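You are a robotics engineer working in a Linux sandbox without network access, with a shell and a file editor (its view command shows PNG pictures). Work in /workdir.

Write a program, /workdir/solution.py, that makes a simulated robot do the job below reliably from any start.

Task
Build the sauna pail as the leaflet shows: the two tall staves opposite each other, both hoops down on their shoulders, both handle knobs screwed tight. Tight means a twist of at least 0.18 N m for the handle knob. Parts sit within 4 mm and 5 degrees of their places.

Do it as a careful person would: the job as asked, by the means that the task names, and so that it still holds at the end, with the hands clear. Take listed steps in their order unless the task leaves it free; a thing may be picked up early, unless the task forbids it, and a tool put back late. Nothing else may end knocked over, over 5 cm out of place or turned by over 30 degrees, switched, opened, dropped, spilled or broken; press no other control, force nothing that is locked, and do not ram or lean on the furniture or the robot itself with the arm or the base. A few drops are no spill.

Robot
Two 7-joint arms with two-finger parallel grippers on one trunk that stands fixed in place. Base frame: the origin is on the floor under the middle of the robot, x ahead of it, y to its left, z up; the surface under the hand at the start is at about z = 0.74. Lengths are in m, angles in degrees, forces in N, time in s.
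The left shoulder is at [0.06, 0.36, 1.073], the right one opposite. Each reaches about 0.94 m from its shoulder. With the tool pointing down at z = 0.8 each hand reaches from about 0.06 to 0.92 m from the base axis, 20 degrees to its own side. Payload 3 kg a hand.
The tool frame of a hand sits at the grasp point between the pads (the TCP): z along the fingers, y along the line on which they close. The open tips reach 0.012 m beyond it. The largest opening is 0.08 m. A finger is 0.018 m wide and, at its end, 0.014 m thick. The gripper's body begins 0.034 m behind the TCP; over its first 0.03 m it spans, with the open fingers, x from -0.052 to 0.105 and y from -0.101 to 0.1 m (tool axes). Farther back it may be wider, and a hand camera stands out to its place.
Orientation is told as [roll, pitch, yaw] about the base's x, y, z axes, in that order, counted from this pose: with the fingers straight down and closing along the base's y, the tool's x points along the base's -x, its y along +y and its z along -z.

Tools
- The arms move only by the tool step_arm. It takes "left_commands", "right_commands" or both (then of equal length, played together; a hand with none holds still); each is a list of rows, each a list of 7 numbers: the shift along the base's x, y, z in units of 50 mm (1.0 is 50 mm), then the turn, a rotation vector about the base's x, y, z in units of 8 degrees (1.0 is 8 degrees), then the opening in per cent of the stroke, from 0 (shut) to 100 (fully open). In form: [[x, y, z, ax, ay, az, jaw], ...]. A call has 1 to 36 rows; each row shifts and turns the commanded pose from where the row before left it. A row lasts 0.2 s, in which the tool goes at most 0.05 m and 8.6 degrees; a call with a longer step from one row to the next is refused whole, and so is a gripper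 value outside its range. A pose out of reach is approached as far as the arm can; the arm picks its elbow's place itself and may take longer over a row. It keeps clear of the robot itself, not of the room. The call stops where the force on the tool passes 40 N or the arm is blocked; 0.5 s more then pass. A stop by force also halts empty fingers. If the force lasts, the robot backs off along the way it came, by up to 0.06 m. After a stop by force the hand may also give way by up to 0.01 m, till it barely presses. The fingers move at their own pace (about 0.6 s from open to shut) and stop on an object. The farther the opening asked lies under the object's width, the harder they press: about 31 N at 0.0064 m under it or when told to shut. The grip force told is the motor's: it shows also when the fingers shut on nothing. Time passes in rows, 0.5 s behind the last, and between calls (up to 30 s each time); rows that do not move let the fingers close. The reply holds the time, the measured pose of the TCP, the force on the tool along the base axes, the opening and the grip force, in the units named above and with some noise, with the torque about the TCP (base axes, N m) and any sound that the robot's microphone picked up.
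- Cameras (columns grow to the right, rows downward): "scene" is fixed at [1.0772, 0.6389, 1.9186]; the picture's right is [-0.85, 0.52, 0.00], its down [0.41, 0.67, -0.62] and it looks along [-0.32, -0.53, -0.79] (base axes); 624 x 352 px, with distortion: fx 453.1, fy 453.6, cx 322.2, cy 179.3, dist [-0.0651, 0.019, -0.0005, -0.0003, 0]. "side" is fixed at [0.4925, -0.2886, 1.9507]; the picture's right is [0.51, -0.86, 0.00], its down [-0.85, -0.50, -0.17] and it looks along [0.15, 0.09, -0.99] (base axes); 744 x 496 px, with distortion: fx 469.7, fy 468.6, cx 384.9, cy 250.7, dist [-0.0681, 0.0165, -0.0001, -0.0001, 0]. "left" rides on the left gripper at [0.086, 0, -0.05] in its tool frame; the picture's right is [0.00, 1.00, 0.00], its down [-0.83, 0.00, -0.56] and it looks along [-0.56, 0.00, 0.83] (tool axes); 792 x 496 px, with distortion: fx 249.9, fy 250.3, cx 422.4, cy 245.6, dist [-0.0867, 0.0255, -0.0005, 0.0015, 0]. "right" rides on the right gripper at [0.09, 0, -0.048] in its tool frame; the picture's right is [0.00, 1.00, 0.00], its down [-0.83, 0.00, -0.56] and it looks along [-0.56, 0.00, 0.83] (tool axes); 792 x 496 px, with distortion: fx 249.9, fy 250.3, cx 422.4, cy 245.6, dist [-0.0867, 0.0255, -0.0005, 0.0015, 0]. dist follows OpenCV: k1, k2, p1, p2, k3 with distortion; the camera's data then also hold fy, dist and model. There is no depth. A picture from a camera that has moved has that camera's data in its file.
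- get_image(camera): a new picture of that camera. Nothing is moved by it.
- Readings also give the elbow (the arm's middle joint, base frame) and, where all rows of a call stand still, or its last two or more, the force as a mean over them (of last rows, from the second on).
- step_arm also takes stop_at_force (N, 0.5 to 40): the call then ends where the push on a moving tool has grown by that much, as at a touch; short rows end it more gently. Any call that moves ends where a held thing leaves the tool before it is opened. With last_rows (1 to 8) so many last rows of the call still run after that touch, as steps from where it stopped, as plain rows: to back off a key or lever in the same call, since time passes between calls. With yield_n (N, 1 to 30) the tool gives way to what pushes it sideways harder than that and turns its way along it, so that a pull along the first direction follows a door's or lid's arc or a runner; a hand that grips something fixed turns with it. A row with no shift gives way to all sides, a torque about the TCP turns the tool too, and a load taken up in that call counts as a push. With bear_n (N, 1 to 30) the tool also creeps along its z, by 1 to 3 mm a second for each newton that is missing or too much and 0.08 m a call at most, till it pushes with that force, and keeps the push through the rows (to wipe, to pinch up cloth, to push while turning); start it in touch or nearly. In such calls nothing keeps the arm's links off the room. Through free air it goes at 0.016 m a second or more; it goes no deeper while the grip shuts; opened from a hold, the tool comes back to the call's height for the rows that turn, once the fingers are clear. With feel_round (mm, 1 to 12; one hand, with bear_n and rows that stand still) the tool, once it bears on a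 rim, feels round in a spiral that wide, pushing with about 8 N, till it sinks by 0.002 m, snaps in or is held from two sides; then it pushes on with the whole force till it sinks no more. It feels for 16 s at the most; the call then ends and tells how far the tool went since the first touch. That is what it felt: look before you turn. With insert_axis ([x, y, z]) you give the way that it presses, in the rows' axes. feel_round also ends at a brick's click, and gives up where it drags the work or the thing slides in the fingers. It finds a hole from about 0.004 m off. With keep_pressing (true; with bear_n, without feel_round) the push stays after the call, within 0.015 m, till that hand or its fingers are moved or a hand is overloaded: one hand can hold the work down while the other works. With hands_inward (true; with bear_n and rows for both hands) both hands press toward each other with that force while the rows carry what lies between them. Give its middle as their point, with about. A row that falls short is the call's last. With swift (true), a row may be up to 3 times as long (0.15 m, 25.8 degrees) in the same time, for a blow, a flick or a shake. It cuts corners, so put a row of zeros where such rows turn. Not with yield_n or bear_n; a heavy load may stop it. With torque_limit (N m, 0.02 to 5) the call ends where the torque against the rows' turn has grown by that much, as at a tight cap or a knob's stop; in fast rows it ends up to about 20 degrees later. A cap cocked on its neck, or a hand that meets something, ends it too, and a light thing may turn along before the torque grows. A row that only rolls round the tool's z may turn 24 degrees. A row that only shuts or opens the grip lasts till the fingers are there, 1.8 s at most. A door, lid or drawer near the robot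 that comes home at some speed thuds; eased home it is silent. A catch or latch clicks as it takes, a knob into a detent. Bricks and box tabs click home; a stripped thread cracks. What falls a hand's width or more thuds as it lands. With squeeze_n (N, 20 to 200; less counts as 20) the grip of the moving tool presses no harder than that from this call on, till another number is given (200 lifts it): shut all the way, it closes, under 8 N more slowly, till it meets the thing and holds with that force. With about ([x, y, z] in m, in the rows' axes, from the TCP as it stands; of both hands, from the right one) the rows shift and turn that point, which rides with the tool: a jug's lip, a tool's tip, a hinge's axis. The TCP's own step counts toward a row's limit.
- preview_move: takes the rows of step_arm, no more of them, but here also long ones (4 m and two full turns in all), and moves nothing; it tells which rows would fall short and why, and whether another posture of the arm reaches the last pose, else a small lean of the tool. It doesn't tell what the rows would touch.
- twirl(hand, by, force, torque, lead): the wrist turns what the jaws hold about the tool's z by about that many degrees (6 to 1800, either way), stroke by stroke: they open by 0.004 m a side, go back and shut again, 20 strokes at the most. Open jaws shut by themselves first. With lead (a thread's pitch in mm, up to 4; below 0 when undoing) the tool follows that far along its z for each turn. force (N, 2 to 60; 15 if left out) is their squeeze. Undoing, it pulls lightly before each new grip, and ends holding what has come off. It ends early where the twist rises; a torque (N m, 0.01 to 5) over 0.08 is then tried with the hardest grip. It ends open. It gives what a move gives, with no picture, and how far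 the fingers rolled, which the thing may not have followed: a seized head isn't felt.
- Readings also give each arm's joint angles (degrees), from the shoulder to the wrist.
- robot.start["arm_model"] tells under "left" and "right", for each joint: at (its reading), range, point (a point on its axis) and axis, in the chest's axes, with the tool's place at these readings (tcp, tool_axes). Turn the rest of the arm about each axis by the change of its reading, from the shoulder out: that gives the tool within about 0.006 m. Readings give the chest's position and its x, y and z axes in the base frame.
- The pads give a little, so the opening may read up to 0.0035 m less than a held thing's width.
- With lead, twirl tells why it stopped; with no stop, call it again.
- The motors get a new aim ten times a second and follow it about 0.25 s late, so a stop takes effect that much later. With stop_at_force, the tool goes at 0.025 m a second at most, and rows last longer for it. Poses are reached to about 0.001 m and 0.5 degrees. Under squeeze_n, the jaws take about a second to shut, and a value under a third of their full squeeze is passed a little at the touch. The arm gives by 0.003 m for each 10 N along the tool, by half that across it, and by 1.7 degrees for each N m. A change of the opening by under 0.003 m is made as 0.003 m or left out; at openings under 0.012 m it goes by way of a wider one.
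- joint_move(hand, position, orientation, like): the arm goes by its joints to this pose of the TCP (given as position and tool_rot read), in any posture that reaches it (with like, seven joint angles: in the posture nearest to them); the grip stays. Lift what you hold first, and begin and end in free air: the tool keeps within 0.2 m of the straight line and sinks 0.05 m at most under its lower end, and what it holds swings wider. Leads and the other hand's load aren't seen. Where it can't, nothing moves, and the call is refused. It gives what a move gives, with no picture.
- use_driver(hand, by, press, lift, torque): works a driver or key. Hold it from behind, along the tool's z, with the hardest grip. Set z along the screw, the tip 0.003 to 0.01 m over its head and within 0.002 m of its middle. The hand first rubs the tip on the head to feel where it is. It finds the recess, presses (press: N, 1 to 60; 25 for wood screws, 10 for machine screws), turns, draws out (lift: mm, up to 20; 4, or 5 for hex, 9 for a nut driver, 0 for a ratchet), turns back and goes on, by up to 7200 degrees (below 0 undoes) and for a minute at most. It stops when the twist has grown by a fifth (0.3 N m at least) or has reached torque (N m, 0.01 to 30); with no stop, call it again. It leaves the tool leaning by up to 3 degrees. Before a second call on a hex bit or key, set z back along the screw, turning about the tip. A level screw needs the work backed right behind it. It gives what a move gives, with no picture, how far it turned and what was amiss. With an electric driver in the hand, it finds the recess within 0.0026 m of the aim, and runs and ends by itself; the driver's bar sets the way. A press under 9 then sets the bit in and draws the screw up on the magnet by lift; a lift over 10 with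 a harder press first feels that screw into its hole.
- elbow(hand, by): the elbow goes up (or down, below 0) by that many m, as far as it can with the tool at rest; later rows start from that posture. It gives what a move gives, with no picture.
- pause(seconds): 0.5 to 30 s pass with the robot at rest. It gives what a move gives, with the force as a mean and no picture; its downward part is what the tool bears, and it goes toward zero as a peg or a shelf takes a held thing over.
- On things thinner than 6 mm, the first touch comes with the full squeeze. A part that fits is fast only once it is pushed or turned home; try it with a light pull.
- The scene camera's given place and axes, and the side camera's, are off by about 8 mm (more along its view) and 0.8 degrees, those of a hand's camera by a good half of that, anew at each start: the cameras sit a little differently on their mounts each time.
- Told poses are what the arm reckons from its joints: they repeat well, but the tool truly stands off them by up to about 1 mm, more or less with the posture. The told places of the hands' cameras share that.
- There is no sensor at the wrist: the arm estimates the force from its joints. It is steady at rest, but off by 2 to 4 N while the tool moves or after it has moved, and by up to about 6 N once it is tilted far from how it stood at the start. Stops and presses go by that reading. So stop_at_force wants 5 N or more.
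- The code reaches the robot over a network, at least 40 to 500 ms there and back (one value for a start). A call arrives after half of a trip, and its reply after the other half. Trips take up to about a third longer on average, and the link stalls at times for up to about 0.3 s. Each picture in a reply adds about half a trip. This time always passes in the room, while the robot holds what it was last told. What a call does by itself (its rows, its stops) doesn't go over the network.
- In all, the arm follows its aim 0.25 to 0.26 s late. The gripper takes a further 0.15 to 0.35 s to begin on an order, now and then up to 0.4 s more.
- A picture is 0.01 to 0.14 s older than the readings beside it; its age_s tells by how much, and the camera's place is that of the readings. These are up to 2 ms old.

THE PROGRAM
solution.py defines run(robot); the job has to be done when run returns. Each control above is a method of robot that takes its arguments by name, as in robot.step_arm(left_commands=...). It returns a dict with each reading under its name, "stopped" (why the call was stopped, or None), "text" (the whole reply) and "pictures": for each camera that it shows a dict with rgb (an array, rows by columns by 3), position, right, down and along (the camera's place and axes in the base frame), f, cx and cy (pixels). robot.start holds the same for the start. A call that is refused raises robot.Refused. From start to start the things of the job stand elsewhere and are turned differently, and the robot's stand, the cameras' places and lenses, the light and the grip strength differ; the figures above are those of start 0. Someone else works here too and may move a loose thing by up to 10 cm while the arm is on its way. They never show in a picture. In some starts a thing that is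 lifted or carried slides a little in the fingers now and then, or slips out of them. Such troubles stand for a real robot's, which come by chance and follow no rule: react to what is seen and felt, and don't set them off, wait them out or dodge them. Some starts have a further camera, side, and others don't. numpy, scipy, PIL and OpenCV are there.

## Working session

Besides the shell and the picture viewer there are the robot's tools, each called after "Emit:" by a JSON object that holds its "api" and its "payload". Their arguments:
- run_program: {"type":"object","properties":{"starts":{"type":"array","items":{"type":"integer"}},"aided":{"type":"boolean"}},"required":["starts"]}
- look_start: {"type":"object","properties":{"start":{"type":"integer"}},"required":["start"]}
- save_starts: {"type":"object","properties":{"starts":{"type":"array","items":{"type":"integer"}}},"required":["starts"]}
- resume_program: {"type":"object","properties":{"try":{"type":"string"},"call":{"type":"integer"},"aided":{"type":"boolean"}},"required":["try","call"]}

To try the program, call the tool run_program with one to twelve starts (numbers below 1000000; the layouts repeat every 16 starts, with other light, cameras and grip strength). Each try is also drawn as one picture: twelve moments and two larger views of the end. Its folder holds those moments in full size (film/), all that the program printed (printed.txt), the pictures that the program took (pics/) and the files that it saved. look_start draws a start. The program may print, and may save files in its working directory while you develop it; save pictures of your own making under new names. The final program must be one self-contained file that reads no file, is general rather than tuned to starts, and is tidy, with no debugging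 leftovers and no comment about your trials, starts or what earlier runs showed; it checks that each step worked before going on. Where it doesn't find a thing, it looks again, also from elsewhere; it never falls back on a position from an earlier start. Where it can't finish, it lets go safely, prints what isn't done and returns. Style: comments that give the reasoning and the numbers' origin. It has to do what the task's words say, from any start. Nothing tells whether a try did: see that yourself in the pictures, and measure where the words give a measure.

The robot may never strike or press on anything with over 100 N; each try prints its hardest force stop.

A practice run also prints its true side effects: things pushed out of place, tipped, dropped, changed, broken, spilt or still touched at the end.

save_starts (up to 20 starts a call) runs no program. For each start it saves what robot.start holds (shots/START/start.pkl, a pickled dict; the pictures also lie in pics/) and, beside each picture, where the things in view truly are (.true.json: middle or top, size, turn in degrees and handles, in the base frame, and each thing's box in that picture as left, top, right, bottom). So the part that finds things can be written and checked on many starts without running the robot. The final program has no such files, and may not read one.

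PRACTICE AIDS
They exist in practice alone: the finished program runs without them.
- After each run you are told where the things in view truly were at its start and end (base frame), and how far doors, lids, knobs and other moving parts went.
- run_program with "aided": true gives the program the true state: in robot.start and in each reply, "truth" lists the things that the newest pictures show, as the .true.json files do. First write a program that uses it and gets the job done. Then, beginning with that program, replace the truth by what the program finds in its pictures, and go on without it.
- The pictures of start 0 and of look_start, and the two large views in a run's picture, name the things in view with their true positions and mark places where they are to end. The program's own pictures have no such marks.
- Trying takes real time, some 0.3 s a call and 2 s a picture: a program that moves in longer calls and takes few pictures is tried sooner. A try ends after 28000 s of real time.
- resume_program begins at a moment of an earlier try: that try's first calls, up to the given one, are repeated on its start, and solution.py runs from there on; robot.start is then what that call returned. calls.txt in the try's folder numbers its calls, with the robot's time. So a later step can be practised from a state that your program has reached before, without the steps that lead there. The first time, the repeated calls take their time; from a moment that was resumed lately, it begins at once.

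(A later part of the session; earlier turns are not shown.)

```bash
cd /workdir && wc -l dev/src/*.py dev/*.py && cat dev/src/10_geometry.py dev/src/20_kit.py
```

```text
   221 dev/src/10_geometry.py
    84 dev/src/20_kit.py
   253 dev/src/30_vision.py
   150 dev/src/40_arm.py
   232 dev/src/50_bench.py
   295 dev/src/60_job.py
    20 dev/src/90_run.py
    27 dev/base.py
    14 dev/build.py
    30 dev/cal0.py
    30 dev/cal1.py
    30 dev/cal2.py
   105 dev/debug.py
    53 dev/geo.py
    40 dev/kin.py
    37 dev/lib.py
    12 dev/m1.py
    10 dev/m2.py
    17 dev/m3.py
    23 dev/m4.py
    18 dev/m5.py
     4 dev/m6.py
    63 dev/mock.py
    32 dev/pfit.py
    48 dev/shapefit.py
    32 dev/shapefit2.py
    17 dev/show.py
    17 dev/t1.py
    24 dev/t2.py
    16 dev/t3.py
    17 dev/t4.py
  1971 total
import itertools
from collections import namedtuple

import cv2
import numpy as np
from scipy.spatial import ConvexHull
from scipy.spatial.transform import Rotation

# ------------------------------------------------------------------ frames
# Poses are 4 x 4 matrices in the base frame, lengths in m, angles in degrees.

UP = np.array([0.0, 0.0, 1.0])
FINGERS_DOWN = np.diag([-1.0, 1.0, -1.0, 1.0])  # the tool's axes at zero roll, pitch and yaw


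def frame(position=(0, 0, 0), yaw=0.0, pitch=0.0, roll=0.0):
    pose = np.eye(4)
    pose[:3, :3] = Rotation.from_euler("xyz", [roll, pitch, yaw], degrees=True).as_matrix()
    pose[:3, 3] = position
    return pose


def tool(position, yaw=0.0, lean=0.0, roll=0.0):
    """A tool pose. It leans about the closing line; below 0 the camera's side is the low one."""
    return frame(position, yaw, lean, roll) @ FINGERS_DOWN


def tool_angles(pose):
    """Yaw, lean and roll, as tool() takes them."""
    return Rotation.from_matrix((pose @ FINGERS_DOWN)[:3, :3]).as_euler("xyz", degrees=True)[::-1]


def inverse(pose):
    back = np.eye(4)
    back[:3, :3] = pose[:3, :3].T
    back[:3, 3] = -pose[:3, :3].T @ pose[:3, 3]
    return back


def carry(pose, points):
    return np.asarray(points, float) @ pose[:3, :3].T + pose[:3, 3]


def shifted(pose, by):
    pose = pose.copy()
    pose[:3, 3] += by
    return pose


def placed(pose, position):
    return shifted(pose, position - pose[:3, 3])


def twist(step):
    """The pose of a small step: a shift in m, then a rotation vector in radians."""
    pose = np.eye(4)
    pose[:3, :3] = Rotation.from_rotvec(step[3:]).as_matrix()
    pose[:3, 3] = step[:3]
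    return pose


def unit(vectors):
    return vectors / (np.linalg.norm(vectors, axis=-1, keepdims=True) + 1e-12)


def heading(angle):
    return np.array([np.cos(np.radians(angle)), np.sin(np.radians(angle)), 0.0])


def bearing(vector):
    return np.degrees(np.arctan2(vector[1], vector[0]))


def wrap(angle, period=360.0):
    return (angle + period / 2) % period - period / 2


def yaw_of(pose):
    return bearing(pose[:3, 0])


def tilt_of(pose):
    return np.degrees(np.arccos(np.clip(pose[2, 2], -1, 1)))


def apart(a, b):
    """Distance and angle between two poses."""
    turn = Rotation.from_matrix(a[:3, :3] @ b[:3, :3].T).magnitude()
    return np.linalg.norm(a[:3, 3] - b[:3, 3]), np.degrees(turn)


# ------------------------------------------------------------------ solids
# One model of each thing serves both to find it in pictures and to keep clear of it.

def prism(outline, low, high):
    return [(x, y, z) for x, y in outline for z in (low, high)]


def box(xs, ys, zs):
    return list(itertools.product(xs, ys, zs))


def circle(radius, count=48, x=0.0, y=0.0):
    return [(x + radius * c, y + radius * s) for c, s, _ in map(heading, np.arange(count) * 360 / count)]


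class Shape:
    """A union of convex solids, each given by its corners. Holes are (anticlockwise outline,
    height) on a face that looks up; only their rims are modelled."""

    def __init__(self, solids, holes=(), spacing=0.004):
        self.solids = [np.array(corners, float) for corners in solids]
        planes, edges = [], []
        for corners in self.solids:
            hull = ConvexHull(corners)
            _, first = np.unique(np.round(hull.equations, 5) + 0.0, axis=0, return_index=True)
            planes.append(hull.equations[first])
            for face, others in enumerate(hull.neighbors):
                for k, other in enumerate(others):
                    sides = hull.equations[[face, other], :3]
                    if face < other and sides[0] @ sides[1] < 0.9999:
                        edges.append((*corners[np.delete(hull.simplices[face], k)], *sides, False))
        for outline, z in holes:
            rim = np.c_[outline, np.full(len(outline), z)]
            for a, b in zip(rim, np.roll(rim, -1, axis=0)):
                edges.append((a, b, UP, unit(np.cross(UP, b - a)), True))
        samples = []
        for a, b, one, two, hole in edges:
            count = max(1, round(np.linalg.norm(b - a) / spacing))
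            samples += [np.r_[a + (b - a) * (k + 0.5) / count, unit(b - a), one, two, hole]
                        for k in range(count)]
        samples = np.array(samples)
        self.points, self.tangents, self.one, self.two = (samples[:, k:k + 3] for k in (0, 3, 6, 9))
        self.hole = samples[:, 12] > 0
        self.planes = np.vstack(planes).astype(np.float32)
        self.starts = np.cumsum([0] + [len(p) for p in planes[:-1]])
        self.corners = np.vstack(self.solids)
        self.low, self.high = self.corners.min(axis=0), self.corners.max(axis=0)
        self.box = np.array(box(*zip(self.low, self.high)))
        dense = np.vstack([self.corners, self.points])
        self.skin = dense[np.unique(np.round(dense / 0.004), axis=0, return_index=True)[1]]

    def distance(self, points):
        """How far each point lies outside; a lower bound, and exact in front of a face."""
        beyond = points.astype(np.float32) @ self.planes[:, :3].T + self.planes[:, 3]
        return np.maximum.reduceat(beyond, self.starts, axis=1).min(axis=1)

    def nearest(self, points, within):
        points = points[((points > self.low - within) & (points < self.high + within)).all(axis=1)]
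        return min(within, float(self.distance(points).min())) if len(points) else within

    def first_hit(self, origin, rays):
        """The multiple of each ray at which it meets the shape; infinite where it passes by."""
        hits = np.full(len(rays), np.inf)
        ends = (np.array([self.low, self.high]) - origin)[:, None] / np.where(rays == 0, 1e-9, rays)
        near = ends.min(axis=0).max(axis=1) <= ends.max(axis=0).min(axis=1)
        rate = (rays[near] @ self.planes[:, :3].T).astype(np.float32)
        rate[rate == 0] = 1e-9
        at = -(self.planes[:, :3] @ origin + self.planes[:, 3]).astype(np.float32) / rate
        enter = np.maximum.reduceat(np.where(rate < 0, at, -np.inf), self.starts, axis=1)
        leave = np.minimum.reduceat(np.where(rate > 0, at, np.inf), self.starts, axis=1)
        hits[near] = np.where((enter < leave) & (enter > 0), enter, np.inf).min(axis=1)
        return hits


class Thing:
    """A shape at a pose. The pose counts from the parent, if it has one: the thing that it
    sits in or on, or the hand that holds it."""

    def __init__(self, name, shape, local=None, parent=None):
        self.name, self.shape, self.local, self.parent = name, shape, local, parent

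    @property
    def pose(self):
        return self.local if self.parent is None else self.parent.pose @ self.local

    @pose.setter
    def pose(self, pose):
        local = pose.copy() if self.parent is None else inverse(self.parent.pose) @ pose
        local[:3, :3] = Rotation.from_matrix(local[:3, :3]).as_matrix()  # or rounding errors would build up
        self.local = local

    @property
    def position(self):
        return self.pose[:3, 3]

    def rest_on(self, parent):
        pose = self.pose
        self.parent = parent
        self.pose = pose

    def belongs_to(self, other):
        return self is other or self.parent is other


class Room:
    """Some things as they stand now, to try many poses against."""

    def __init__(self, things):
        self.things = list(things)
        self.poses = [thing.pose for thing in self.things]
        boxes = np.array([carry(p, t.shape.box) for t, p in zip(self.things, self.poses)]).reshape(-1, 8, 3)
        self.low, self.high = boxes.min(axis=1), boxes.max(axis=1)

    def gaps(self, bodies, within=0.03):
        """For each thing, the free space to the nearest of the (shape, pose) pairs, up to `within`."""
        gaps = np.full(len(self.things), within)
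        for shape, pose in bodies:
            corners = carry(pose, shape.corners)
            near = (self.low - within < corners.max(axis=0)) & (self.high + within > corners.min(axis=0))
            for k in np.flatnonzero(near.all(axis=1)):
                other, between = self.things[k].shape, inverse(self.poses[k]) @ pose
                gaps[k] = min(gaps[k], other.nearest(carry(between, shape.skin), within),
                              shape.nearest(carry(inverse(between), other.skin), within))
        return gaps

    def first_hit(self, origin, rays):
        hits = np.full(len(rays), np.inf)
        for thing, pose in zip(self.things, self.poses):
            hits = np.minimum(hits, thing.shape.first_hit(carry(inverse(pose), origin), rays @ pose[:3, :3]))
        return hits


# ------------------------------------------------------------------ the kit
# The parts' own dimensions, measured on close pictures of them; good to about 0.5 mm.

TABLE = 0.74
BOTTOM_HEIGHT = 0.028
SLOT_RADIUS = 0.0795  # of the twelve slots, and so of the tenons, studs and the bar's holes
TENON = 0.020
SHOULDERS, STAVE_HEIGHT, NECK_HEIGHT, STUD_HEIGHT = (0.0305, 0.0905), 0.125, 0.195, 0.218  # above the tenon
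RACK_HEIGHT, RACK_ROWS, RACK_PITCH = 0.027, 0.066, 0.053
LINER_RADIUS, LINER_HEIGHT = 0.071, 0.139
BAR_HEIGHT, KNOB_HEIGHT = 0.0155, 0.0215


def stave_shape(tall):
    """The origin is where the tenon meets the body; x points out of the pail."""

    def section(radius, z):
        # A twelfth of the ring, less 0.6 mm a side, flat on the inside.
        half = 15 - np.degrees(0.0006 / radius)
        arc = [radius * heading(a) + [-SLOT_RADIUS, 0, z] for a in np.linspace(-half, half, 5)]
        return arc + box([-0.0054], (-0.0194, 0.0194), [z])

    def step(radius, low, high, chamfer):
        return section(radius, low) + section(radius, high - 1.8 * chamfer) + section(radius - chamfer, high)

    tenon = box((-0.0046, 0.0046), (-0.0127, 0.0127), (0.001, 0.0034 - TENON)) + box((-0.003, 0.003), (-0.011, 0.011), [-TENON])
    body = [step(0.0945, 0, SHOULDERS[0], 0.001), step(0.0902, 0.028, SHOULDERS[1], 0.001), step(0.0862, 0.088, STAVE_HEIGHT, 0.0032)]
    return Shape([tenon] + body + NECK.solids * tall)


def tube(radius, wall, height, count):
    outer, inner = circle(radius, count), circle(radius - wall, count)
    return [prism([outer[k - 1], outer[k], inner[k - 1], inner[k]], 0, height) for k in range(count)]


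def hoop_shape(radius, height):
    """The two ears lie along x."""
    ears = [box((s * (radius - 0.001), s * (radius + 0.018)), (-0.0068, 0.0068), (0, height)) for s in (-1, 1)]
    return Shape(tube(radius, 0.002, height, 48) + ears, spacing=0.006)


def knob_shape():
    """Three pairs of lobes, one of them along x, on a brass collar."""
    solids = [prism(circle(0.0075, 12), 0, 0.0065)]
    for axis in (0, 60, 120):
        solids.append([0.0087 * heading(axis + end) + radius * heading(axis + end + a) + z * UP
                       for end in (0, 180) for a in range(-75, 76, 30)
                       for radius, z in ((0.0045, 0.0059), (0.0064, 0.0078), (0.0064, 0.0196), (0.0045, KNOB_HEIGHT))])
    return Shape(solids, [(circle(0.003, 16), KNOB_HEIGHT)])


SLOTS = [frame(SLOT_RADIUS * heading(30 * k) + BOTTOM_HEIGHT * UP, 30 * k) for k in range(12)]
RACK_SLOTS = [frame((row * RACK_ROWS, (k - 2.5) * RACK_PITCH, RACK_HEIGHT)) for row in (0.5, -0.5) for k in range(6)]
SLOT_OUTLINE = [(0.0049, -0.0134, 0), (0.0049, 0.0134, 0), (-0.0049, 0.0134, 0), (-0.0049, -0.0134, 0)]

NECK = Shape([box((-0.0054, 0.0046), (-0.0166, 0.0166), [0.119]) + box((-0.0054, 0.0046), (-0.0126, 0.0126), [NECK_HEIGHT]),
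              prism(circle(0.0027, 8), NECK_HEIGHT - 0.001, STUD_HEIGHT)])
SHORT, TALL = stave_shape(False), stave_shape(True)
BOTTOM = Shape([prism(circle(0.095, 72), 0, BOTTOM_HEIGHT)],
               [(carry(slot, SLOT_OUTLINE)[:, :2], BOTTOM_HEIGHT) for slot in SLOTS])
RACK = Shape([box((-0.0513, 0.0513), (-0.1588, 0.1588), (0, RACK_HEIGHT))],
             [(carry(slot, SLOT_OUTLINE)[:, :2], RACK_HEIGHT) for slot in RACK_SLOTS], spacing=0.006)
WIDE_HOOP, NARROW_HOOP = hoop_shape(0.093, 0.024), hoop_shape(0.089, 0.014)
LINER = Shape(tube(LINER_RADIUS, 0.003, LINER_HEIGHT, 36) + [prism(circle(0.069, 12), 0, 0.003)], spacing=0.008)
BAR = Shape([box((-0.0968, 0.0968), (-0.0126, 0.0126), (0, BAR_HEIGHT))],
            [(circle(0.00375, 16, x), BAR_HEIGHT) for x in (-SLOT_RADIUS, SLOT_RADIUS)])
KNOB = knob_shape()

# The hand in its tool frame, after the robot's description and the hands' pictures of each other.
HAND = Shape([box((-0.020, 0.020), (-0.102, 0.102), [-0.035]) + box((-0.032, 0.032), (-0.102, 0.102), (-0.085, -0.1)),
              box((-0.053, -0.02), (-0.018, 0.018), (-0.047, -0.085)),  # plug
              box([0.025], (-0.008, 0.008), (-0.08, -0.1)) + box([0.085], (-0.008, 0.008), (-0.062, -0.082)),  # stalk
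              [(x, y, z) for x, z in ((0.074, -0.062), (0.096, -0.044), (0.112, -0.066), (0.09, -0.085))
               for y in (-0.013, 0.013)],  # camera
              prism(circle(0.045, 12), -0.1, -0.155),  # flange
              prism(circle(0.03, 8, -0.048, -0.048) + circle(0.04, 8), -0.108, -0.14)], spacing=0.006)
# One finger, with its pad's face at y = 0.
FINGER = Shape([box((-0.009, 0.009), (0, 0.009), [0.0115]) + box((-0.009, 0.009), (0, 0.014), (0.004, -0.011)),
                box((-0.009, 0.009), (0.007, 0.015), [-0.002]) + box((-0.0105, 0.0105), (0.002, 0.028), [-0.036])])
# Round the wrist's centre: x points to the flange, or to the elbow; y is the axis of joint 6.
WRIST = Shape([box((-0.05, 0.135), (-0.055, 0.055), (-0.056, 0.082))], spacing=0.02)
FOREARM = Shape([box((-0.055, 0.38), (-0.06, 0.13), (-0.055, 0.055))], spacing=0.02)
```

```bash
cd /workdir && cat dev/src/30_vision.py dev/src/40_arm.py
```

```text
# ------------------------------------------------------------------ vision
# Things are found roughly by their colour against the blue table, then exactly by laying their
# model's outline on the edges in the pictures.

class View:
    """One picture of a hand's camera."""

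    def __init__(self, picture, arm):
        self.arm, self.lens = arm, picture
        self.told = camera_pose(picture)
        self.hand = [Thing("hand", shape, pose) for shape, pose in arm.hand_bodies(arm.pose, arm.width)]
        self.rgb = cv2.GaussianBlur(picture["rgb"].astype(np.float32), (0, 0), 0.7)
        self.carved = None

    @property
    def pose(self):
        return self.told @ self.arm.mount

    def project(self, points):
        """Pixels (column, row) of points in the base frame, by OpenCV's lens model."""
        local = carry(inverse(self.pose), points)
        x, y = np.moveaxis(np.clip(local[..., :2] / np.maximum(local[..., 2:], 1e-3), -3, 3), -1, 0)
        k1, k2, p1, p2, k3 = self.lens["dist"]
        r2 = x * x + y * y
        gain = 1 + r2 * (k1 + r2 * (k2 + r2 * k3))
        return np.stack([self.lens["f"] * (x * gain + 2 * p1 * x * y + p2 * (r2 + 2 * x * x)) + self.lens["cx"],
                         self.lens["fy"] * (y * gain + 2 * p2 * x * y + p1 * (r2 + 2 * y * y)) + self.lens["cy"]], -1)

    def shows(self, points):
        """Which points are in the picture, short of its border and of the gripper's body, which
        fills the last tenth of the rows."""
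        pixels = self.project(points)
        rows, columns = self.rgb.shape[:2]
        ahead = carry(inverse(self.pose), points)[..., 2] > 0.02
        return ahead & (pixels > 6).all(axis=-1) & (pixels < (columns - 6, rows - 6)).all(axis=-1)

    def outline(self, things, room):
        """The visible samples of the things' outlines and hole rims: point, tangent, outward
        direction, what lies beyond (TABLE_BEYOND...), and which of the things it belongs to."""
        eye, found = self.pose[:3, 3], []
        for index, thing in enumerate(things):
            shape, pose = thing.shape, thing.pose
            rays = shape.points - carry(inverse(pose), eye)
            front = [(rays * side).sum(axis=1) < 0 for side in (shape.one, shape.two)]
            keep = np.where(shape.hole, front[0], front[0] != front[1])
            outward = unit(np.cross(shape.tangents, rays))
            outward *= np.sign((outward * (shape.one + shape.two)).sum(axis=1))[:, None]
            outward[shape.hole] = shape.two[shape.hole]
            turn = pose[:3, :3].T
            found.append(np.c_[carry(pose, shape.points), shape.tangents @ turn, outward @ turn,
                               shape.hole, np.full(len(keep), index)][keep])
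        found = np.vstack(found)
        found = found[self.shows(found[:, :3])]
        points, tangents, outward, hole = found[:, :3], found[:, 3:6], found[:, 6:9], found[:, 9] > 0
        # A ray just past the edge tells both whether the edge is hidden and what it stands against.
        rays = points + 0.0006 * outward - eye
        beyond = (room.first_hit(eye, rays) - 1) * np.linalg.norm(rays, axis=1)
        owner = found[:, 10].astype(int)
        plain = np.array([LIGHT_BEYOND if thing.shape is LINER else TABLE_BEYOND for thing in things])[owner]
        kind = np.where(hole, HOLE_BEYOND, np.where(np.isinf(beyond), plain, THING_BEYOND))
        seen = beyond > np.where(hole, -0.001, 0.006)
        return points[seen], tangents[seen], outward[seen], kind[seen], owner[seen]

    def edges(self, points, tangents, outward, kind, reach):
        """Seeks the edge within `reach` across each sample. Gives how far off it lies (px), how
        the sample's pixel follows its point (px per m), and the edge's contrast."""
        pixels = self.project(points)
        along = unit(self.project(points + 1e-4 * tangents) - pixels)
        across = np.c_[-along[:, 1], along[:, 0]]
        slope = np.stack([((self.project(points + step) - pixels) * across).sum(axis=1)
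                          for step in 1e-4 * np.eye(3)], axis=1) / 1e-4
        sense = np.sign((slope * outward).sum(axis=1))[:, None]
        across, slope = across * sense, slope * sense
        step = np.maximum(np.linalg.norm(slope, axis=1) * reach, 2.0) / 10
        offsets = step[:, None] * np.arange(-11, 12)
        half = np.maximum(step, 1.0)[:, None]
        inner, outer = (sample(self.rgb, pixels[:, None] + (offsets + s * half)[..., None] * across[:, None])
                        for s in (-1, 1))
        change = outer - inner
        # From wood to the table the colour turns bluer, which it doesn't to a shaded face.
        # A hole is simply darker, and whatever lies round the black liner is lighter.
        light = np.linalg.norm(inner[..., ::2], axis=2).mean(axis=1, keepdims=True) + 10
        bluer = (outer[..., 2] * inner[..., 0] - inner[..., 2] * outer[..., 0]) / light + 0.1 * change[..., 2]
        contrast = np.choose(kind[:, None], [bluer, -0.5 * change[..., 0], 0.3 * np.linalg.norm(change, axis=2),
                                             change.mean(axis=2)])
        middle = contrast[:, 1:-1]
        peaks = (middle >= contrast[:, :-2]) & (middle > contrast[:, 2:])
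        best = np.argmax(peaks * middle * np.exp(-0.005 * np.arange(-10, 11) ** 2), axis=1)
        each = np.arange(len(best))
        a, b, c = (contrast[each, best + k] for k in range(3))
        off = step * (best - 10 + np.clip(0.5 * (a - c) / np.minimum(a - 2 * b + c, -1e-6), -0.5, 0.5))
        return off, slope, b * peaks[each, best]

    def materials(self):
        """Per pixel, from 0 to 1: not the table (or hidden by the hand), wood or copper, black."""
        if self.carved is None:
            # The table is the bluest thing at its height; its colour takes out the camera's cast.
            spots = np.dstack([GRID, np.full(GRID.shape[:2], TABLE)])[::8, ::8]
            red, _, blue = sample(self.rgb, self.project(spots))[self.shows(spots)].T + 5
            ratio = np.percentile(blue / red, 80)
            light = np.median(blue[blue / red > 0.95 * ratio])
            red, blue = self.rgb[..., 0] * ratio / 1.36, self.rgb[..., 2]
            hue = (blue - red) / (blue + red + 20)  # 0.14 on the table, 0 on grey, under -0.15 on wood
            warm, dark = np.clip((-0.06 - hue) / 0.1, 0, 1), np.clip((0.55 - blue / light) / 0.15, 0, 1)
            solid, black = np.maximum(np.clip((0.08 - hue) / 0.05, 0, 1), dark), dark * (1 - warm)
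            self.carved = cv2.dilate(np.dstack([solid, warm, black]).astype(np.float32), np.ones((3, 3)))
            for part in self.hand:
                corners = carry(part.pose, part.shape.skin)
                corners = self.project(corners[self.shows(corners)]).astype(np.int32)
                if len(corners):
                    hull = cv2.convexHull(corners)
                    cv2.fillConvexPoly(self.carved, hull, (1, 0, 0))
                    cv2.polylines(self.carved, [hull], True, (1, 0, 0), 15)
        return self.carved


TABLE_BEYOND, HOLE_BEYOND, THING_BEYOND, LIGHT_BEYOND = range(4)
WARM, BLACK = 1, 2
FAINT = 5.0  # grey levels; the cameras' grain stays under this


def camera_pose(picture):
    pose = frame(picture["position"])
    pose[:3, :3] = Rotation.from_matrix(np.array([picture[k] for k in ("right", "down", "along")]).T).as_matrix()
    return pose


def sample(image, pixels, outside=0):
    pixels = pixels.astype(np.float32)
    return cv2.remap(image, pixels[..., 0], pixels[..., 1], cv2.INTER_LINEAR, borderValue=outside)


def spread(shift, turn):
    """How far a pose may be off, as one standard deviation: three shifts in mm, three turns in degrees."""
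    return np.r_[np.array(shift) / 1000, np.radians(turn)]


STANDING = spread((10, 10, 0.5), (0.1, 0.1, 10))
MOUNT = spread((8, 8, 8), (0.5, 0.5, 0.5))  # after the robot's description


def fit(thing, views, things, freedom=STANDING, reach=0.004, pivot=None, calibrate=False):
    """Moves the thing, with what rests on it, till its outline lies on the pictures' edges. It turns
    about the pivot (else its own origin). With `calibrate` the camera's mount is fitted too."""
    group = [t for t in things if t.belongs_to(thing)]
    pivot = thing.pose if pivot is None else pivot
    scale = np.r_[freedom, MOUNT if calibrate else []]
    total = np.zeros(len(scale))

    def levers(points, slope, about):
        return np.c_[slope @ about[:3, :3], np.cross(points - about[:3, 3], slope) @ about[:3, :3]]

    for now in np.geomspace(reach, 0.001, 3 + int(reach / 0.002)):
        rows, offs, weights, widths = [], [], [], []
        for view in views:
            points, tangents, outward, kind, _ = view.outline(group, Room(things + view.hand))
            if len(points):
                off, slope, contrast = view.edges(points, tangents, outward, kind, now)
                rows.append(np.c_[levers(points, slope, pivot), -levers(points, slope, view.pose)][:, :len(scale)])
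                offs.append(off)
                weights.append(np.clip(contrast / FAINT - 1, 0, 1) * np.where(kind == THING_BEYOND, 0.4, 1))
                widths.append(np.maximum(0.5, np.linalg.norm(slope, axis=1) * now / 4))
        if not rows:
            return
        rows, offs, weights, widths = (np.concatenate(a) for a in (rows, offs, weights, widths))
        rows = rows * scale
        # Neighbouring samples share their errors: all count as no more than 80 independent ones.
        weights = weights * min(1, 80 * len(views) / (weights.sum() + 1e-9))
        step = np.zeros(len(scale))
        for _ in range(12):
            weighted = rows.T * (weights / (widths ** 2 + (offs - rows @ step) ** 2))  # Cauchy's weights
            step = np.linalg.solve(weighted @ rows + np.eye(len(scale)), weighted @ offs - total)
        total += step
        step = step * scale
        thing.pose = pivot @ twist(step[:6]) @ inverse(pivot) @ thing.pose
        pivot = pivot @ twist(step[:6])
        if calibrate:
            views[0].arm.mount = views[0].arm.mount @ twist(step[6:])


def match(group, views, things):
    """The share of the group's visible outline that has an edge on it, and the number of samples.
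    Edges against other things count less, as they may be faint, or be the other thing's."""
    good = count = 0
    for view in views:
        points, tangents, outward, kind, _ = view.outline(group, Room(things + view.hand))
        if len(points):
            off, slope, contrast = view.edges(points, tangents, outward, kind, 0.002)
            weights = np.where(kind == THING_BEYOND, 0.25, 1)
            near = np.abs(off) < np.maximum(1.5, 0.0012 * np.linalg.norm(slope, axis=1))
            good += weights @ (near & (contrast > 1.5 * FAINT))
            count += weights.sum()
    return good / max(count, 1), count


CELL = 0.002
GRID = np.stack(np.meshgrid(np.arange(0.35, 1.1, CELL), np.arange(-0.85, 0.55, CELL), indexing="ij"), axis=-1)


def filled(views, points, material):
    """For each point, how surely no picture shows the table through it, and how surely it is then
    filled by that material."""
    solid, like = 1.0, 0.0
    for view in views:
        values = sample(view.materials(), np.where(view.shows(points)[..., None], view.project(points), -9), (1, 0, 0))
        solid, like = np.minimum(solid, values[..., 0]), np.maximum(like, values[..., material])
    return solid, solid * like


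def candidates(group, views, material, yaws, others, count=4):
    """The likeliest poses of a group on the table, as it would stand if turned by one of the yaws
    and shifted. Two level cuts through it are matched against what the pictures leave filled."""
    origin = group[0].position * (1, 1, 0)
    corners = np.vstack([carry(t.pose, t.shape.corners) for t in group]) - origin
    size = int(np.linalg.norm(corners[:, :2], axis=1).max() / CELL) + 9
    patch = CELL * (np.moveaxis(np.indices((2 * size + 1,) * 2), 0, -1) - size)
    shadow = np.zeros(patch.shape[:2], np.uint8)
    for thing in group:
        for solid in thing.shape.solids:
            cells = np.round((carry(thing.pose, solid) - origin)[:, 1::-1] / CELL + size).astype(np.int32)
            cv2.fillConvexPoly(shadow, cv2.convexHull(cells), 1)
    away = cv2.distanceTransform(1 - shadow, cv2.DIST_L2, 3) * CELL
    ring = (away > 0.004) & (away < 0.014)
    scores, pairs = 0, []
    for share in (0.3, 0.9):
        z = TABLE + share * (corners[:, 2].max() - TABLE)
        points = np.dstack([GRID, np.full(GRID.shape[:2], z)])
        cut = inside(group, np.dstack([patch, np.full(patch.shape[:2], z)]) + origin, 0.0012)
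        solid, like = filled(views, points, material) * ~inside(others, points, 0.003)
        pairs += [(like, cut / cut.sum()), (solid, ring / -ring.sum())]
    for seen, template in pairs:
        turned = (cv2.warpAffine(template, cv2.getRotationMatrix2D((size, size), yaw, 1), template.shape) for yaw in yaws)
        scores = scores + np.array([cv2.filter2D(seen.astype(np.float32), -1, t) for t in turned])
    best, poses = scores.max(axis=0), []
    for _ in range(count):
        cell = np.unravel_index(best.argmax(), best.shape)
        if best[cell] < 0.2:  # a perfect match makes 2
            break
        poses.append(frame((*GRID[cell], 0), yaws[scores[:, cell[0], cell[1]].argmax()]) @ shifted(group[0].pose, -origin))
        best[np.linalg.norm(GRID - GRID[cell], axis=2) < 0.025] = 0
    return poses


def inside(things, points, margin):
    flat, found = points.reshape(-1, 3), np.zeros(points[..., 0].size, bool)
    for thing in things:
        local = carry(inverse(thing.pose), flat)
        near = ((local > thing.shape.low - margin) & (local < thing.shape.high + margin)).all(axis=1)
        if near.any():
            found[near] |= thing.shape.distance(local[near]) < margin
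    return found.reshape(points.shape[:-1])


# ------------------------------------------------------------------ the arms

class Trouble(Exception):
    """A step did not go as it should."""


Posture = namedtuple("Posture", "last_joint swivel stretch elbow bodies")
# Lengths of a row, which lasts 0.2 s. The arm stops 0.25 s late and gives 3 mm for each 10 N,
# so at the NEAR pace even a rigid thing met by surprise takes less than 100 N.
FREE, NEAR, FINE = 0.04, 0.014, 0.005
ROW_TURN = 8.0
STROKE = 0.08


class Arm:
    def __init__(self, robot, name):
        self.robot, self.name = robot, name
        self.held = None
        self.grasp = None  # the held thing's pose in the tool frame, as it was taken or as it last slid
        self.opening = STROKE
        self.calibrated = False
        self.mount = np.eye(4)  # how the camera truly sits, counted from its told place
        self.read(robot.start)
        self.camera = inverse(self.pose) @ camera_pose(robot.start["pictures"][name])

        model = robot.start["arm_model"][name]
        chest = frame(robot.start["chest position"])
        chest[:3, :3] = np.transpose(robot.start["chest axes"])
        points, axes = np.array(model["point"]), np.array(model["axis"])
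        tool_axes = np.array(model["tool_axes"])
        shoulder, elbow, wrist = points[[0, 3, 4]]
        self.shoulder = carry(chest, shoulder)
        self.upper_arm, self.forearm = np.linalg.norm(elbow - shoulder), np.linalg.norm(wrist - elbow)
        self.crook = np.arccos(abs(axes[4] @ unit(elbow - wrist)))  # the elbow lies off the forearm's axis
        # Where the wrist's centre lies in the tool frame, for each value of the last joint.
        self.sense = np.sign(axes[6] @ tool_axes[2])
        self.last_joint = np.arange(model["range"][6][0] + 5, model["range"][6][1] - 4, 2.0)
        turns = np.outer(-self.sense * (self.last_joint - model["at"][6]), UP)
        self.wrists = Rotation.from_rotvec(turns, degrees=True).apply(tool_axes @ (wrist - model["tcp"]))

    def read(self, reply):
        roll, pitch, yaw = reply[self.name + "_tool_rot"]
        self.pose = tool(reply[self.name + "_position"], yaw, pitch, roll)
        self.width = reply[self.name + "_gripper_width"]
        self.force = np.array(reply[self.name + "_contact_force"])
        self.joints = reply[self.name + "_joint angles"]
        self.elbow = np.array(reply[self.name + "_elbow"])
        return reply

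    @property
    def position(self):
        return self.pose[:3, 3]

    def posture(self, pose, last_joint=None):
        """How the arm would stand for this tool pose with the elbow as high as it can be, or None.
        Where either end of the last joint's range would do, it keeps to the one nearer the given value."""
        back = -pose[:3, 2]
        wrist = carry(pose, self.wrists)
        inward = unit((self.wrists * (1, 1, 0)) @ pose[:3, :3].T)
        stretch = np.linalg.norm(self.shoulder - wrist, axis=1)
        home = unit(self.shoulder - wrist)
        corner = np.arccos(np.clip((stretch ** 2 + self.forearm ** 2 - self.upper_arm ** 2)
                                   / (2 * stretch * self.forearm), -1, 1))
        # The forearm's axis lies on a cone round the line to the shoulder, and square to joint 6.
        a, b = (home * inward).sum(axis=1), home @ back
        meet = np.cos(corner + self.crook) / np.hypot(a, b)
        rise = np.arctan2(b, a) + np.arccos(np.clip(meet, -1, 1))
        axis = np.cos(rise)[:, None] * inward + np.sin(rise)[:, None] * back
        bulge, top = (unit(v - (v * home).sum(axis=1)[:, None] * home) for v in (axis, UP))
        swivel = np.degrees(np.arccos(np.clip((bulge * top).sum(axis=1), -1, 1)))
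        # 7 mm short of the straight arm; joint 6 ends at a rise of -89 and 123 degrees.
        valid = (stretch < self.upper_arm + self.forearm - 0.007) & (meet < 0.995) & (rise > -1.4) & (rise < 2.0)
        valid &= swivel < 60
        if not valid.any():
            return None
        detour = 0 if last_joint is None else 0.2 * np.abs(self.last_joint - last_joint)
        k = np.argmin(np.where(valid, swivel + detour, np.inf))
        hinge = np.cross(back, -inward[k])
        links = []
        for shape, x in ((WRIST, -inward[k]), (FOREARM, axis[k])):
            link = frame(wrist[k])
            link[:3, :3] = np.array([x, hinge, np.cross(x, hinge)]).T
            links.append((shape, link))
        elbow = wrist[k] + self.forearm * (np.cos(corner[k]) * home[k] + np.sin(corner[k]) * bulge[k])
        return Posture(self.last_joint[k], swivel[k], stretch[k], elbow, links)

    @staticmethod
    def hand_bodies(pose, opening):
        return [(HAND, pose)] + [(FINGER, pose @ frame(yaw=side) @ frame((0, opening / 2, 0))) for side in (0, 180)]

    def line(self, start, end, last_joint, pace, turn=ROW_TURN):
        """Poses along a straight line, turning the way round that the last joint has room for."""
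        first, change = tool_angles(start), wrap(tool_angles(end) - tool_angles(start))
        posture = self.posture(end, last_joint)
        if posture is not None:
            change[0] += 360 * round((self.sense * (last_joint - posture.last_joint) - change[0]) / 360)
        shift = end[:3, 3] - start[:3, 3]
        count = int(max(np.linalg.norm(shift) / pace, np.linalg.norm(change) / turn)) + 1
        # It sets off and arrives gently, since the arm lags behind its aim and would cut corners.
        steps = np.array([0.3, 0.7] + [1] * max(0, count - 2) + [0.7, 0.3] if count > 1 else [0.5, 0.5])
        poses = [tool(start[:3, 3] + shift * s, *(first + change * s)) for s in np.cumsum(steps) / steps.sum()]
        return poses, last_joint if posture is None else posture.last_joint

    def rows(self, legs):
        """Rows for step_arm through (pose, pace) pairs."""
        rows, pose, last_joint = [], self.pose, self.joints[6]
        jaw = 100 * self.opening / STROKE
        for end, pace in legs:
            if np.allclose(end, pose, atol=1e-4):
                continue
            poses, last_joint = self.line(pose, end, last_joint, pace)
            for after in poses:
                turn = Rotation.from_matrix(after[:3, :3] @ pose[:3, :3].T).as_rotvec(degrees=True)
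                rows.append([*map(float, (after[:3, 3] - pose[:3, 3]) / 0.05), *map(float, turn / 8), jaw])
                pose = after
        return rows

    def step(self, rows, **options):
        """Plays the rows and tells why they stopped short, if they did."""
        for k in range(0, len(rows), 36):
            reply = self.read(self.robot.step_arm(**{self.name + "_commands": rows[k:k + 36]}, **options))
            if reply["stopped"]:
                return reply["stopped"]
        return None

    def still(self, count):
        return [[0] * 6 + [100 * self.opening / STROKE]] * count

    def go(self, *legs, rest=0):
        """A move through free air."""
        stopped = self.step(self.rows(legs) + self.still(rest))
        if stopped:
            raise Trouble(f"the {self.name} arm was stopped: {stopped}")
        if apart(self.pose, legs[-1][0])[0] > 0.008:
            raise Trouble(f"the {self.name} arm fell short")

    def touch(self, *poses):
        """A slow move that ends early on contact: at 8 N, twice the force reading's error."""
        return self.step(self.rows([(pose, FINE) for pose in poses]), stop_at_force=8)

    def set_opening(self, opening):
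        self.opening = opening
        self.step(self.still(2))

    def look(self):
        picture = self.robot.get_image(camera=self.name)["pictures"][self.name]
        self.pose = camera_pose(picture) @ inverse(self.camera)  # the newest reading of the tool
        return View(picture, self)
```

```bash
cd /workdir && cat dev/src/50_bench.py
```

```text
# ------------------------------------------------------------------ the bench
# What is known of the things, and the skills that all steps share: travel, look, pick and place.

Grip = namedtuple("Grip", "pose width opening cost")  # the pose is the tool's, in the thing's frame
SURE = 0.7  # share of matched outline; right poses make about 0.9, wrong ones under 0.5
CLEAR = 0.016  # kept round the hand and its load on the way
SNUG = 0.003  # the least gap between the hand and what it works beside
CEILING = 1.25
# Flat pads fix a held thing but for sliding along them and turning about the closing line.
IN_HAND = spread((1, 1, 1), (0.7, 1, 1))
SLID = spread((5, 1, 5), (0.7, 8, 1))
# What a thing is made of, the yaws for the rough search, and the turns that only the edges tell apart.
HALF_TURN = range(0, 180, 4)
APPEARANCE = {BOTTOM: (WARM, [0], (0, 10, -10)), RACK: (WARM, HALF_TURN, (0, 180)), LINER: (BLACK, [0], [0]),
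              WIDE_HOOP: (WARM, HALF_TURN, [0]), NARROW_HOOP: (WARM, HALF_TURN, [0]), BAR: (WARM, HALF_TURN, [0]),
              KNOB: (WARM, [0], (0, 20, 40))}


def on_table(pose):
    return frame((*pose[:2, 3], TABLE), yaw_of(pose))


class Bench:
    def __init__(self, robot):
        self.robot = robot
        self.left, self.right = Arm(robot, "left"), Arm(robot, "right")
        self.things = []
        self.area = None  # the part of the table that the things were found on

    def group(self, thing):
        return [thing] + [t for t in self.things if t.parent is thing]

    def room(self, without=()):
        return Room(t for t in self.things if t not in without)

    # -------------------------------------------------------------- keeping clear

    @staticmethod
    def gaps(arm, pose, opening, room, load=None):
        """Free space from the arm and its load to each thing and, last, to the table; None out of reach."""
        posture = arm.posture(pose)
        if posture is None:
            return None
        bodies = arm.hand_bodies(pose, opening) + posture.bodies
        if load is not None:
            bodies.append((load.shape, pose @ load.local))
        return np.r_[room.gaps(bodies), min(carry(p, s.corners)[:, 2].min() for s, p in bodies) - TABLE]

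    def column(self, arm, pose, opening, room, rise):
        """As gaps, for the hand coming straight down to a pose from `rise` above it, and what
        that posture costs: a swivelled elbow, an arm near its full stretch."""
        gaps = []
        for height in np.linspace(rise, 0, 2 + int(rise / 0.06)):
            gaps.append(self.gaps(arm, shifted(pose, height * UP), opening, room))
            if gaps[-1] is None:
                return None, np.inf
        postures = [arm.posture(shifted(pose, height * UP)) for height in (0, rise)]
        return np.min(gaps, axis=0), max((p.swivel / 30) ** 2 + max(0, p.stretch - 0.69) / 0.02 for p in postures)

    def effort(self, arm, thing, pose, grip, rise=0.05):
        """What it costs to have the hand at this grip on a thing at that pose; infinite if it can't be."""
        gaps, cost = self.column(arm, pose @ grip.pose, grip.opening, self.room([thing]), rise)
        if gaps is None or gaps[:-1].min() < SNUG or gaps[-1] < 0.0005:
            return np.inf
        return cost + grip.cost + SNUG / gaps[:-1].min()

    def route(self, arm, goal):
        """Legs to a tool pose: straight up, across, straight down; the shortest way that is clear."""
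        room, opening = self.room([arm.held]), arm.width if arm.held else max(arm.width, arm.opening)
        ends = [arm.pose, goal]

        def clear(pose):
            # Close to its ends the way is taken slowly, and may pass nearer.
            gaps = self.gaps(arm, pose, opening, room, arm.held)
            along = min(np.linalg.norm(pose[:2, 3] - p[:2, 3]) for p in ends)
            return gaps is not None and gaps.min() >= min(CLEAR, 0.006 + along / 4)

        def raised(pose, z):
            while z > pose[2, 3] and arm.posture(shifted(pose, (z - pose[2, 3]) * UP)) is None:
                z -= 0.005
            return shifted(pose, max(0, z - pose[2, 3]) * UP)

        def passable(poses):
            path, last_joint = [], arm.joints[6]
            for a, b in zip(poses, poses[1:]):
                line, last_joint = arm.line(a, b, last_joint, 0.02, 10)
                path += line
            return all(clear(pose) for first in (3, 1, 0, 2) for pose in path[first::4])

        # A way may bend once, at any stage of the hand's turn. It costs the rows that it takes.
        ways, bends = [], [np.zeros(3)] + [size * heading(a) for a in range(0, 360, 45) for size in (0.07, 0.14)]
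        turning = [arm.pose] + arm.line(arm.pose, goal, arm.joints[6], np.inf)[0]
        for z in np.arange(min(p[2, 3] for p in ends), CEILING, 0.015):
            start, end = (raised(p, z) for p in ends)
            if clear(start) and clear(end):
                a, b, turn = start[:3, 3], end[:3, 3], len(turning) - 1
                climb = (a[2] + b[2]) / NEAR
                ways.append((climb + np.hypot(np.linalg.norm(b - a) / FREE, turn), [start, end]))
                for middle, bend, done in itertools.product((a, (a + b) / 2, b), bends, {0, turn // 2, turn}):
                    via = middle + bend
                    cost = np.hypot(np.linalg.norm(via - a) / FREE, done) + np.hypot(np.linalg.norm(b - via) / FREE, turn - done)
                    ways.append((climb + cost + 3, [start, placed(turning[done], via), end]))
                # A long turn may need a detour to where the arm reaches with the hand any way round.
                via = (a + b) / 2 - arm.shoulder
                via = arm.shoulder + 0.5 * unit(via * (1, 1, 0)) + via * UP
                cost = (np.linalg.norm(via - a) + np.linalg.norm(via - b)) / FREE + turn
                ways.append((climb + cost + 6, [start] + [placed(turning[done], via) for done in (0, turn // 2, turn)] + [end]))
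        for _, poses in sorted(ways, key=lambda way: way[0]):
            if clear(poses[1]) and passable(poses):
                return [(poses[0], NEAR)] + [(pose, FREE) for pose in poses[1:]] + [(goal, NEAR)]
        raise Trouble(f"no clear way for the {arm.name} arm")

    def travel(self, arm, goal):
        arm.go(*self.route(arm, goal), rest=1)
        # The arm swivels its elbow down to get round its joints' limits, and leaves it there.
        posture = arm.posture(arm.pose)
        if posture is not None and arm.elbow[2] < posture.elbow[2] - 0.015:
            arm.read(self.robot.elbow(hand=arm.name, by=float(posture.elbow[2] - arm.elbow[2])))

    def park(self, arm):
        """Off to the arm's own side, short of the table and above everything on it."""
        pose = tool((0.45, np.copysign(0.5, arm.shoulder[1]), 1.12))
        if apart(arm.pose, pose)[0] > 0.02:
            self.travel(arm, pose)

    # -------------------------------------------------------------- looking

    def match(self, thing, views):
        return match(self.group(thing), views, self.things)[0]

    def track(self, thing, views, freedom=STANDING, reach=0.004, pivot=None, start=None):
        """Corrects the thing's pose, if the pictures show it near where it is thought to be. The fit
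        sets out from what is known without it, level on the table, so that errors don't add up."""
        before = thing.pose
        thing.pose = on_table(before) if start is None else start
        fit(thing, views, self.things, freedom, reach, pivot)
        if self.match(thing, views) >= SURE:
            return True
        thing.pose = before
        return False

    def search(self, thing, views, freedom=STANDING):
        """Looks all over the table for a thing, in whatever turn."""
        before, group = thing.pose, self.group(thing)
        others = [t for t in self.things if t not in group]
        material, yaws, turns = APPEARANCE[thing.shape]
        best = SURE, None
        for pose in candidates(group, views, material, yaws, others):
            for turn in turns:
                thing.pose = frame(pose[:3, 3], turn) @ frame(-pose[:3, 3]) @ pose
                fit(thing, views, others + group, freedom, reach=0.008)
                share, count = match(group, views, others + group)
                if count >= 12 and share > best[0] and Room(others).gaps([(thing.shape, thing.pose)]).min(initial=1) > -0.003:
                    best = share, thing.pose
        thing.pose = before if best[1] is None else best[1]
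        return best[1] is not None

    def viewpoint(self, arm, target, yaw, lean, height):
        """A tool pose over the target, or as near to that as the arm can safely get."""
        inward = unit((arm.shoulder - target) * (1, 1, 0))
        for rise, back in sorted(itertools.product(np.arange(0, 0.25, 0.05), repeat=2), key=sum):
            pose = tool(target + back * inward + (height + rise) * UP, yaw, lean)
            gaps, cost = self.column(arm, pose, STROKE, self.room([arm.held]), 0.05)
            if cost < 1 and gaps.min() >= 0.025:
                return pose
        return None

    def views_of(self, arm, target, angles, height):
        views = []
        for yaw, lean in angles:
            pose = self.viewpoint(arm, target, yaw, lean, height)
            if pose is not None:
                self.travel(arm, pose)
                views.append(arm.look())
        return views

    def confirm(self, arm, thing, views):
        """Makes sure of a thing's place before the hand comes nearer. If someone has moved it, it
        is sought, and the step has to be planned anew."""
        if not self.track(thing, views):
            self.search(thing, views)
            raise Trouble(f"the {thing.name} is not where it was")

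    def follow(self, arm, views):
        """Corrects the pose of the held thing in the fingers."""
        if not self.track(arm.held, views, IN_HAND, pivot=arm.pose, start=arm.pose @ arm.grasp):
            self.track(arm.held, views, SLID, reach=0.01, pivot=arm.pose, start=arm.pose @ arm.grasp)

    # -------------------------------------------------------------- handling

    def pick(self, arm, thing, grip):
        """Hovers over the thing, looks once more, and takes it."""
        top = carry(thing.pose, thing.shape.corners)[:, 2].max()
        rise = max(0.0, top - (thing.pose @ grip.pose)[2, 3]) + 0.035  # the fingertips stay 20 mm over it
        arm.opening = grip.opening
        self.travel(arm, shifted(thing.pose @ grip.pose, rise * UP))
        self.confirm(arm, thing.parent or thing, [arm.look()])
        pose = thing.pose @ grip.pose
        arm.go((shifted(pose, rise * UP), NEAR), (pose, 0.01))
        arm.set_opening(0.0)
        if abs(arm.width - grip.width) > 0.003:
            raise Trouble(f"missed the {thing.name}")
        arm.held, arm.grip, arm.grasp = thing, grip, inverse(grip.pose)
        thing.parent, thing.local = arm, arm.grasp

    def release(self, arm, parent=None, local=None):
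        thing, arm.held = arm.held, None
        thing.rest_on(parent)
        if local is not None:
            thing.local = local
        arm.set_opening(arm.grip.opening)

    def put_down(self, arm, pose):
        """Sets the held thing on the table."""
        self.travel(arm, shifted(pose, 0.02 * UP) @ inverse(arm.held.local))
        self.follow(arm, [arm.look()])
        arm.touch(shifted(pose, -0.002 * UP) @ inverse(arm.held.local))
        self.release(arm, None, pose)

    def free_places(self, thing):
        """Poses for a thing between the others on the table, those nearest to its own first."""
        room = self.room([thing])
        steps = np.arange(-0.16, 0.17, 0.02)
        for x, y, turn in sorted(itertools.product(steps, steps, range(-90, 90, 15)),
                                 key=lambda move: np.linalg.norm(np.divide(move, (0.05, 0.05, 45)))):
            pose = shifted(on_table(thing.pose), (x, y, 0)) @ frame(yaw=turn)
            corners = carry(pose, thing.shape.corners)[:, :2]
            if ((corners > self.area[0]) & (corners < self.area[1])).all():
                if room.gaps([(thing.shape, pose)]).min() > CLEAR:
                    yield pose
```

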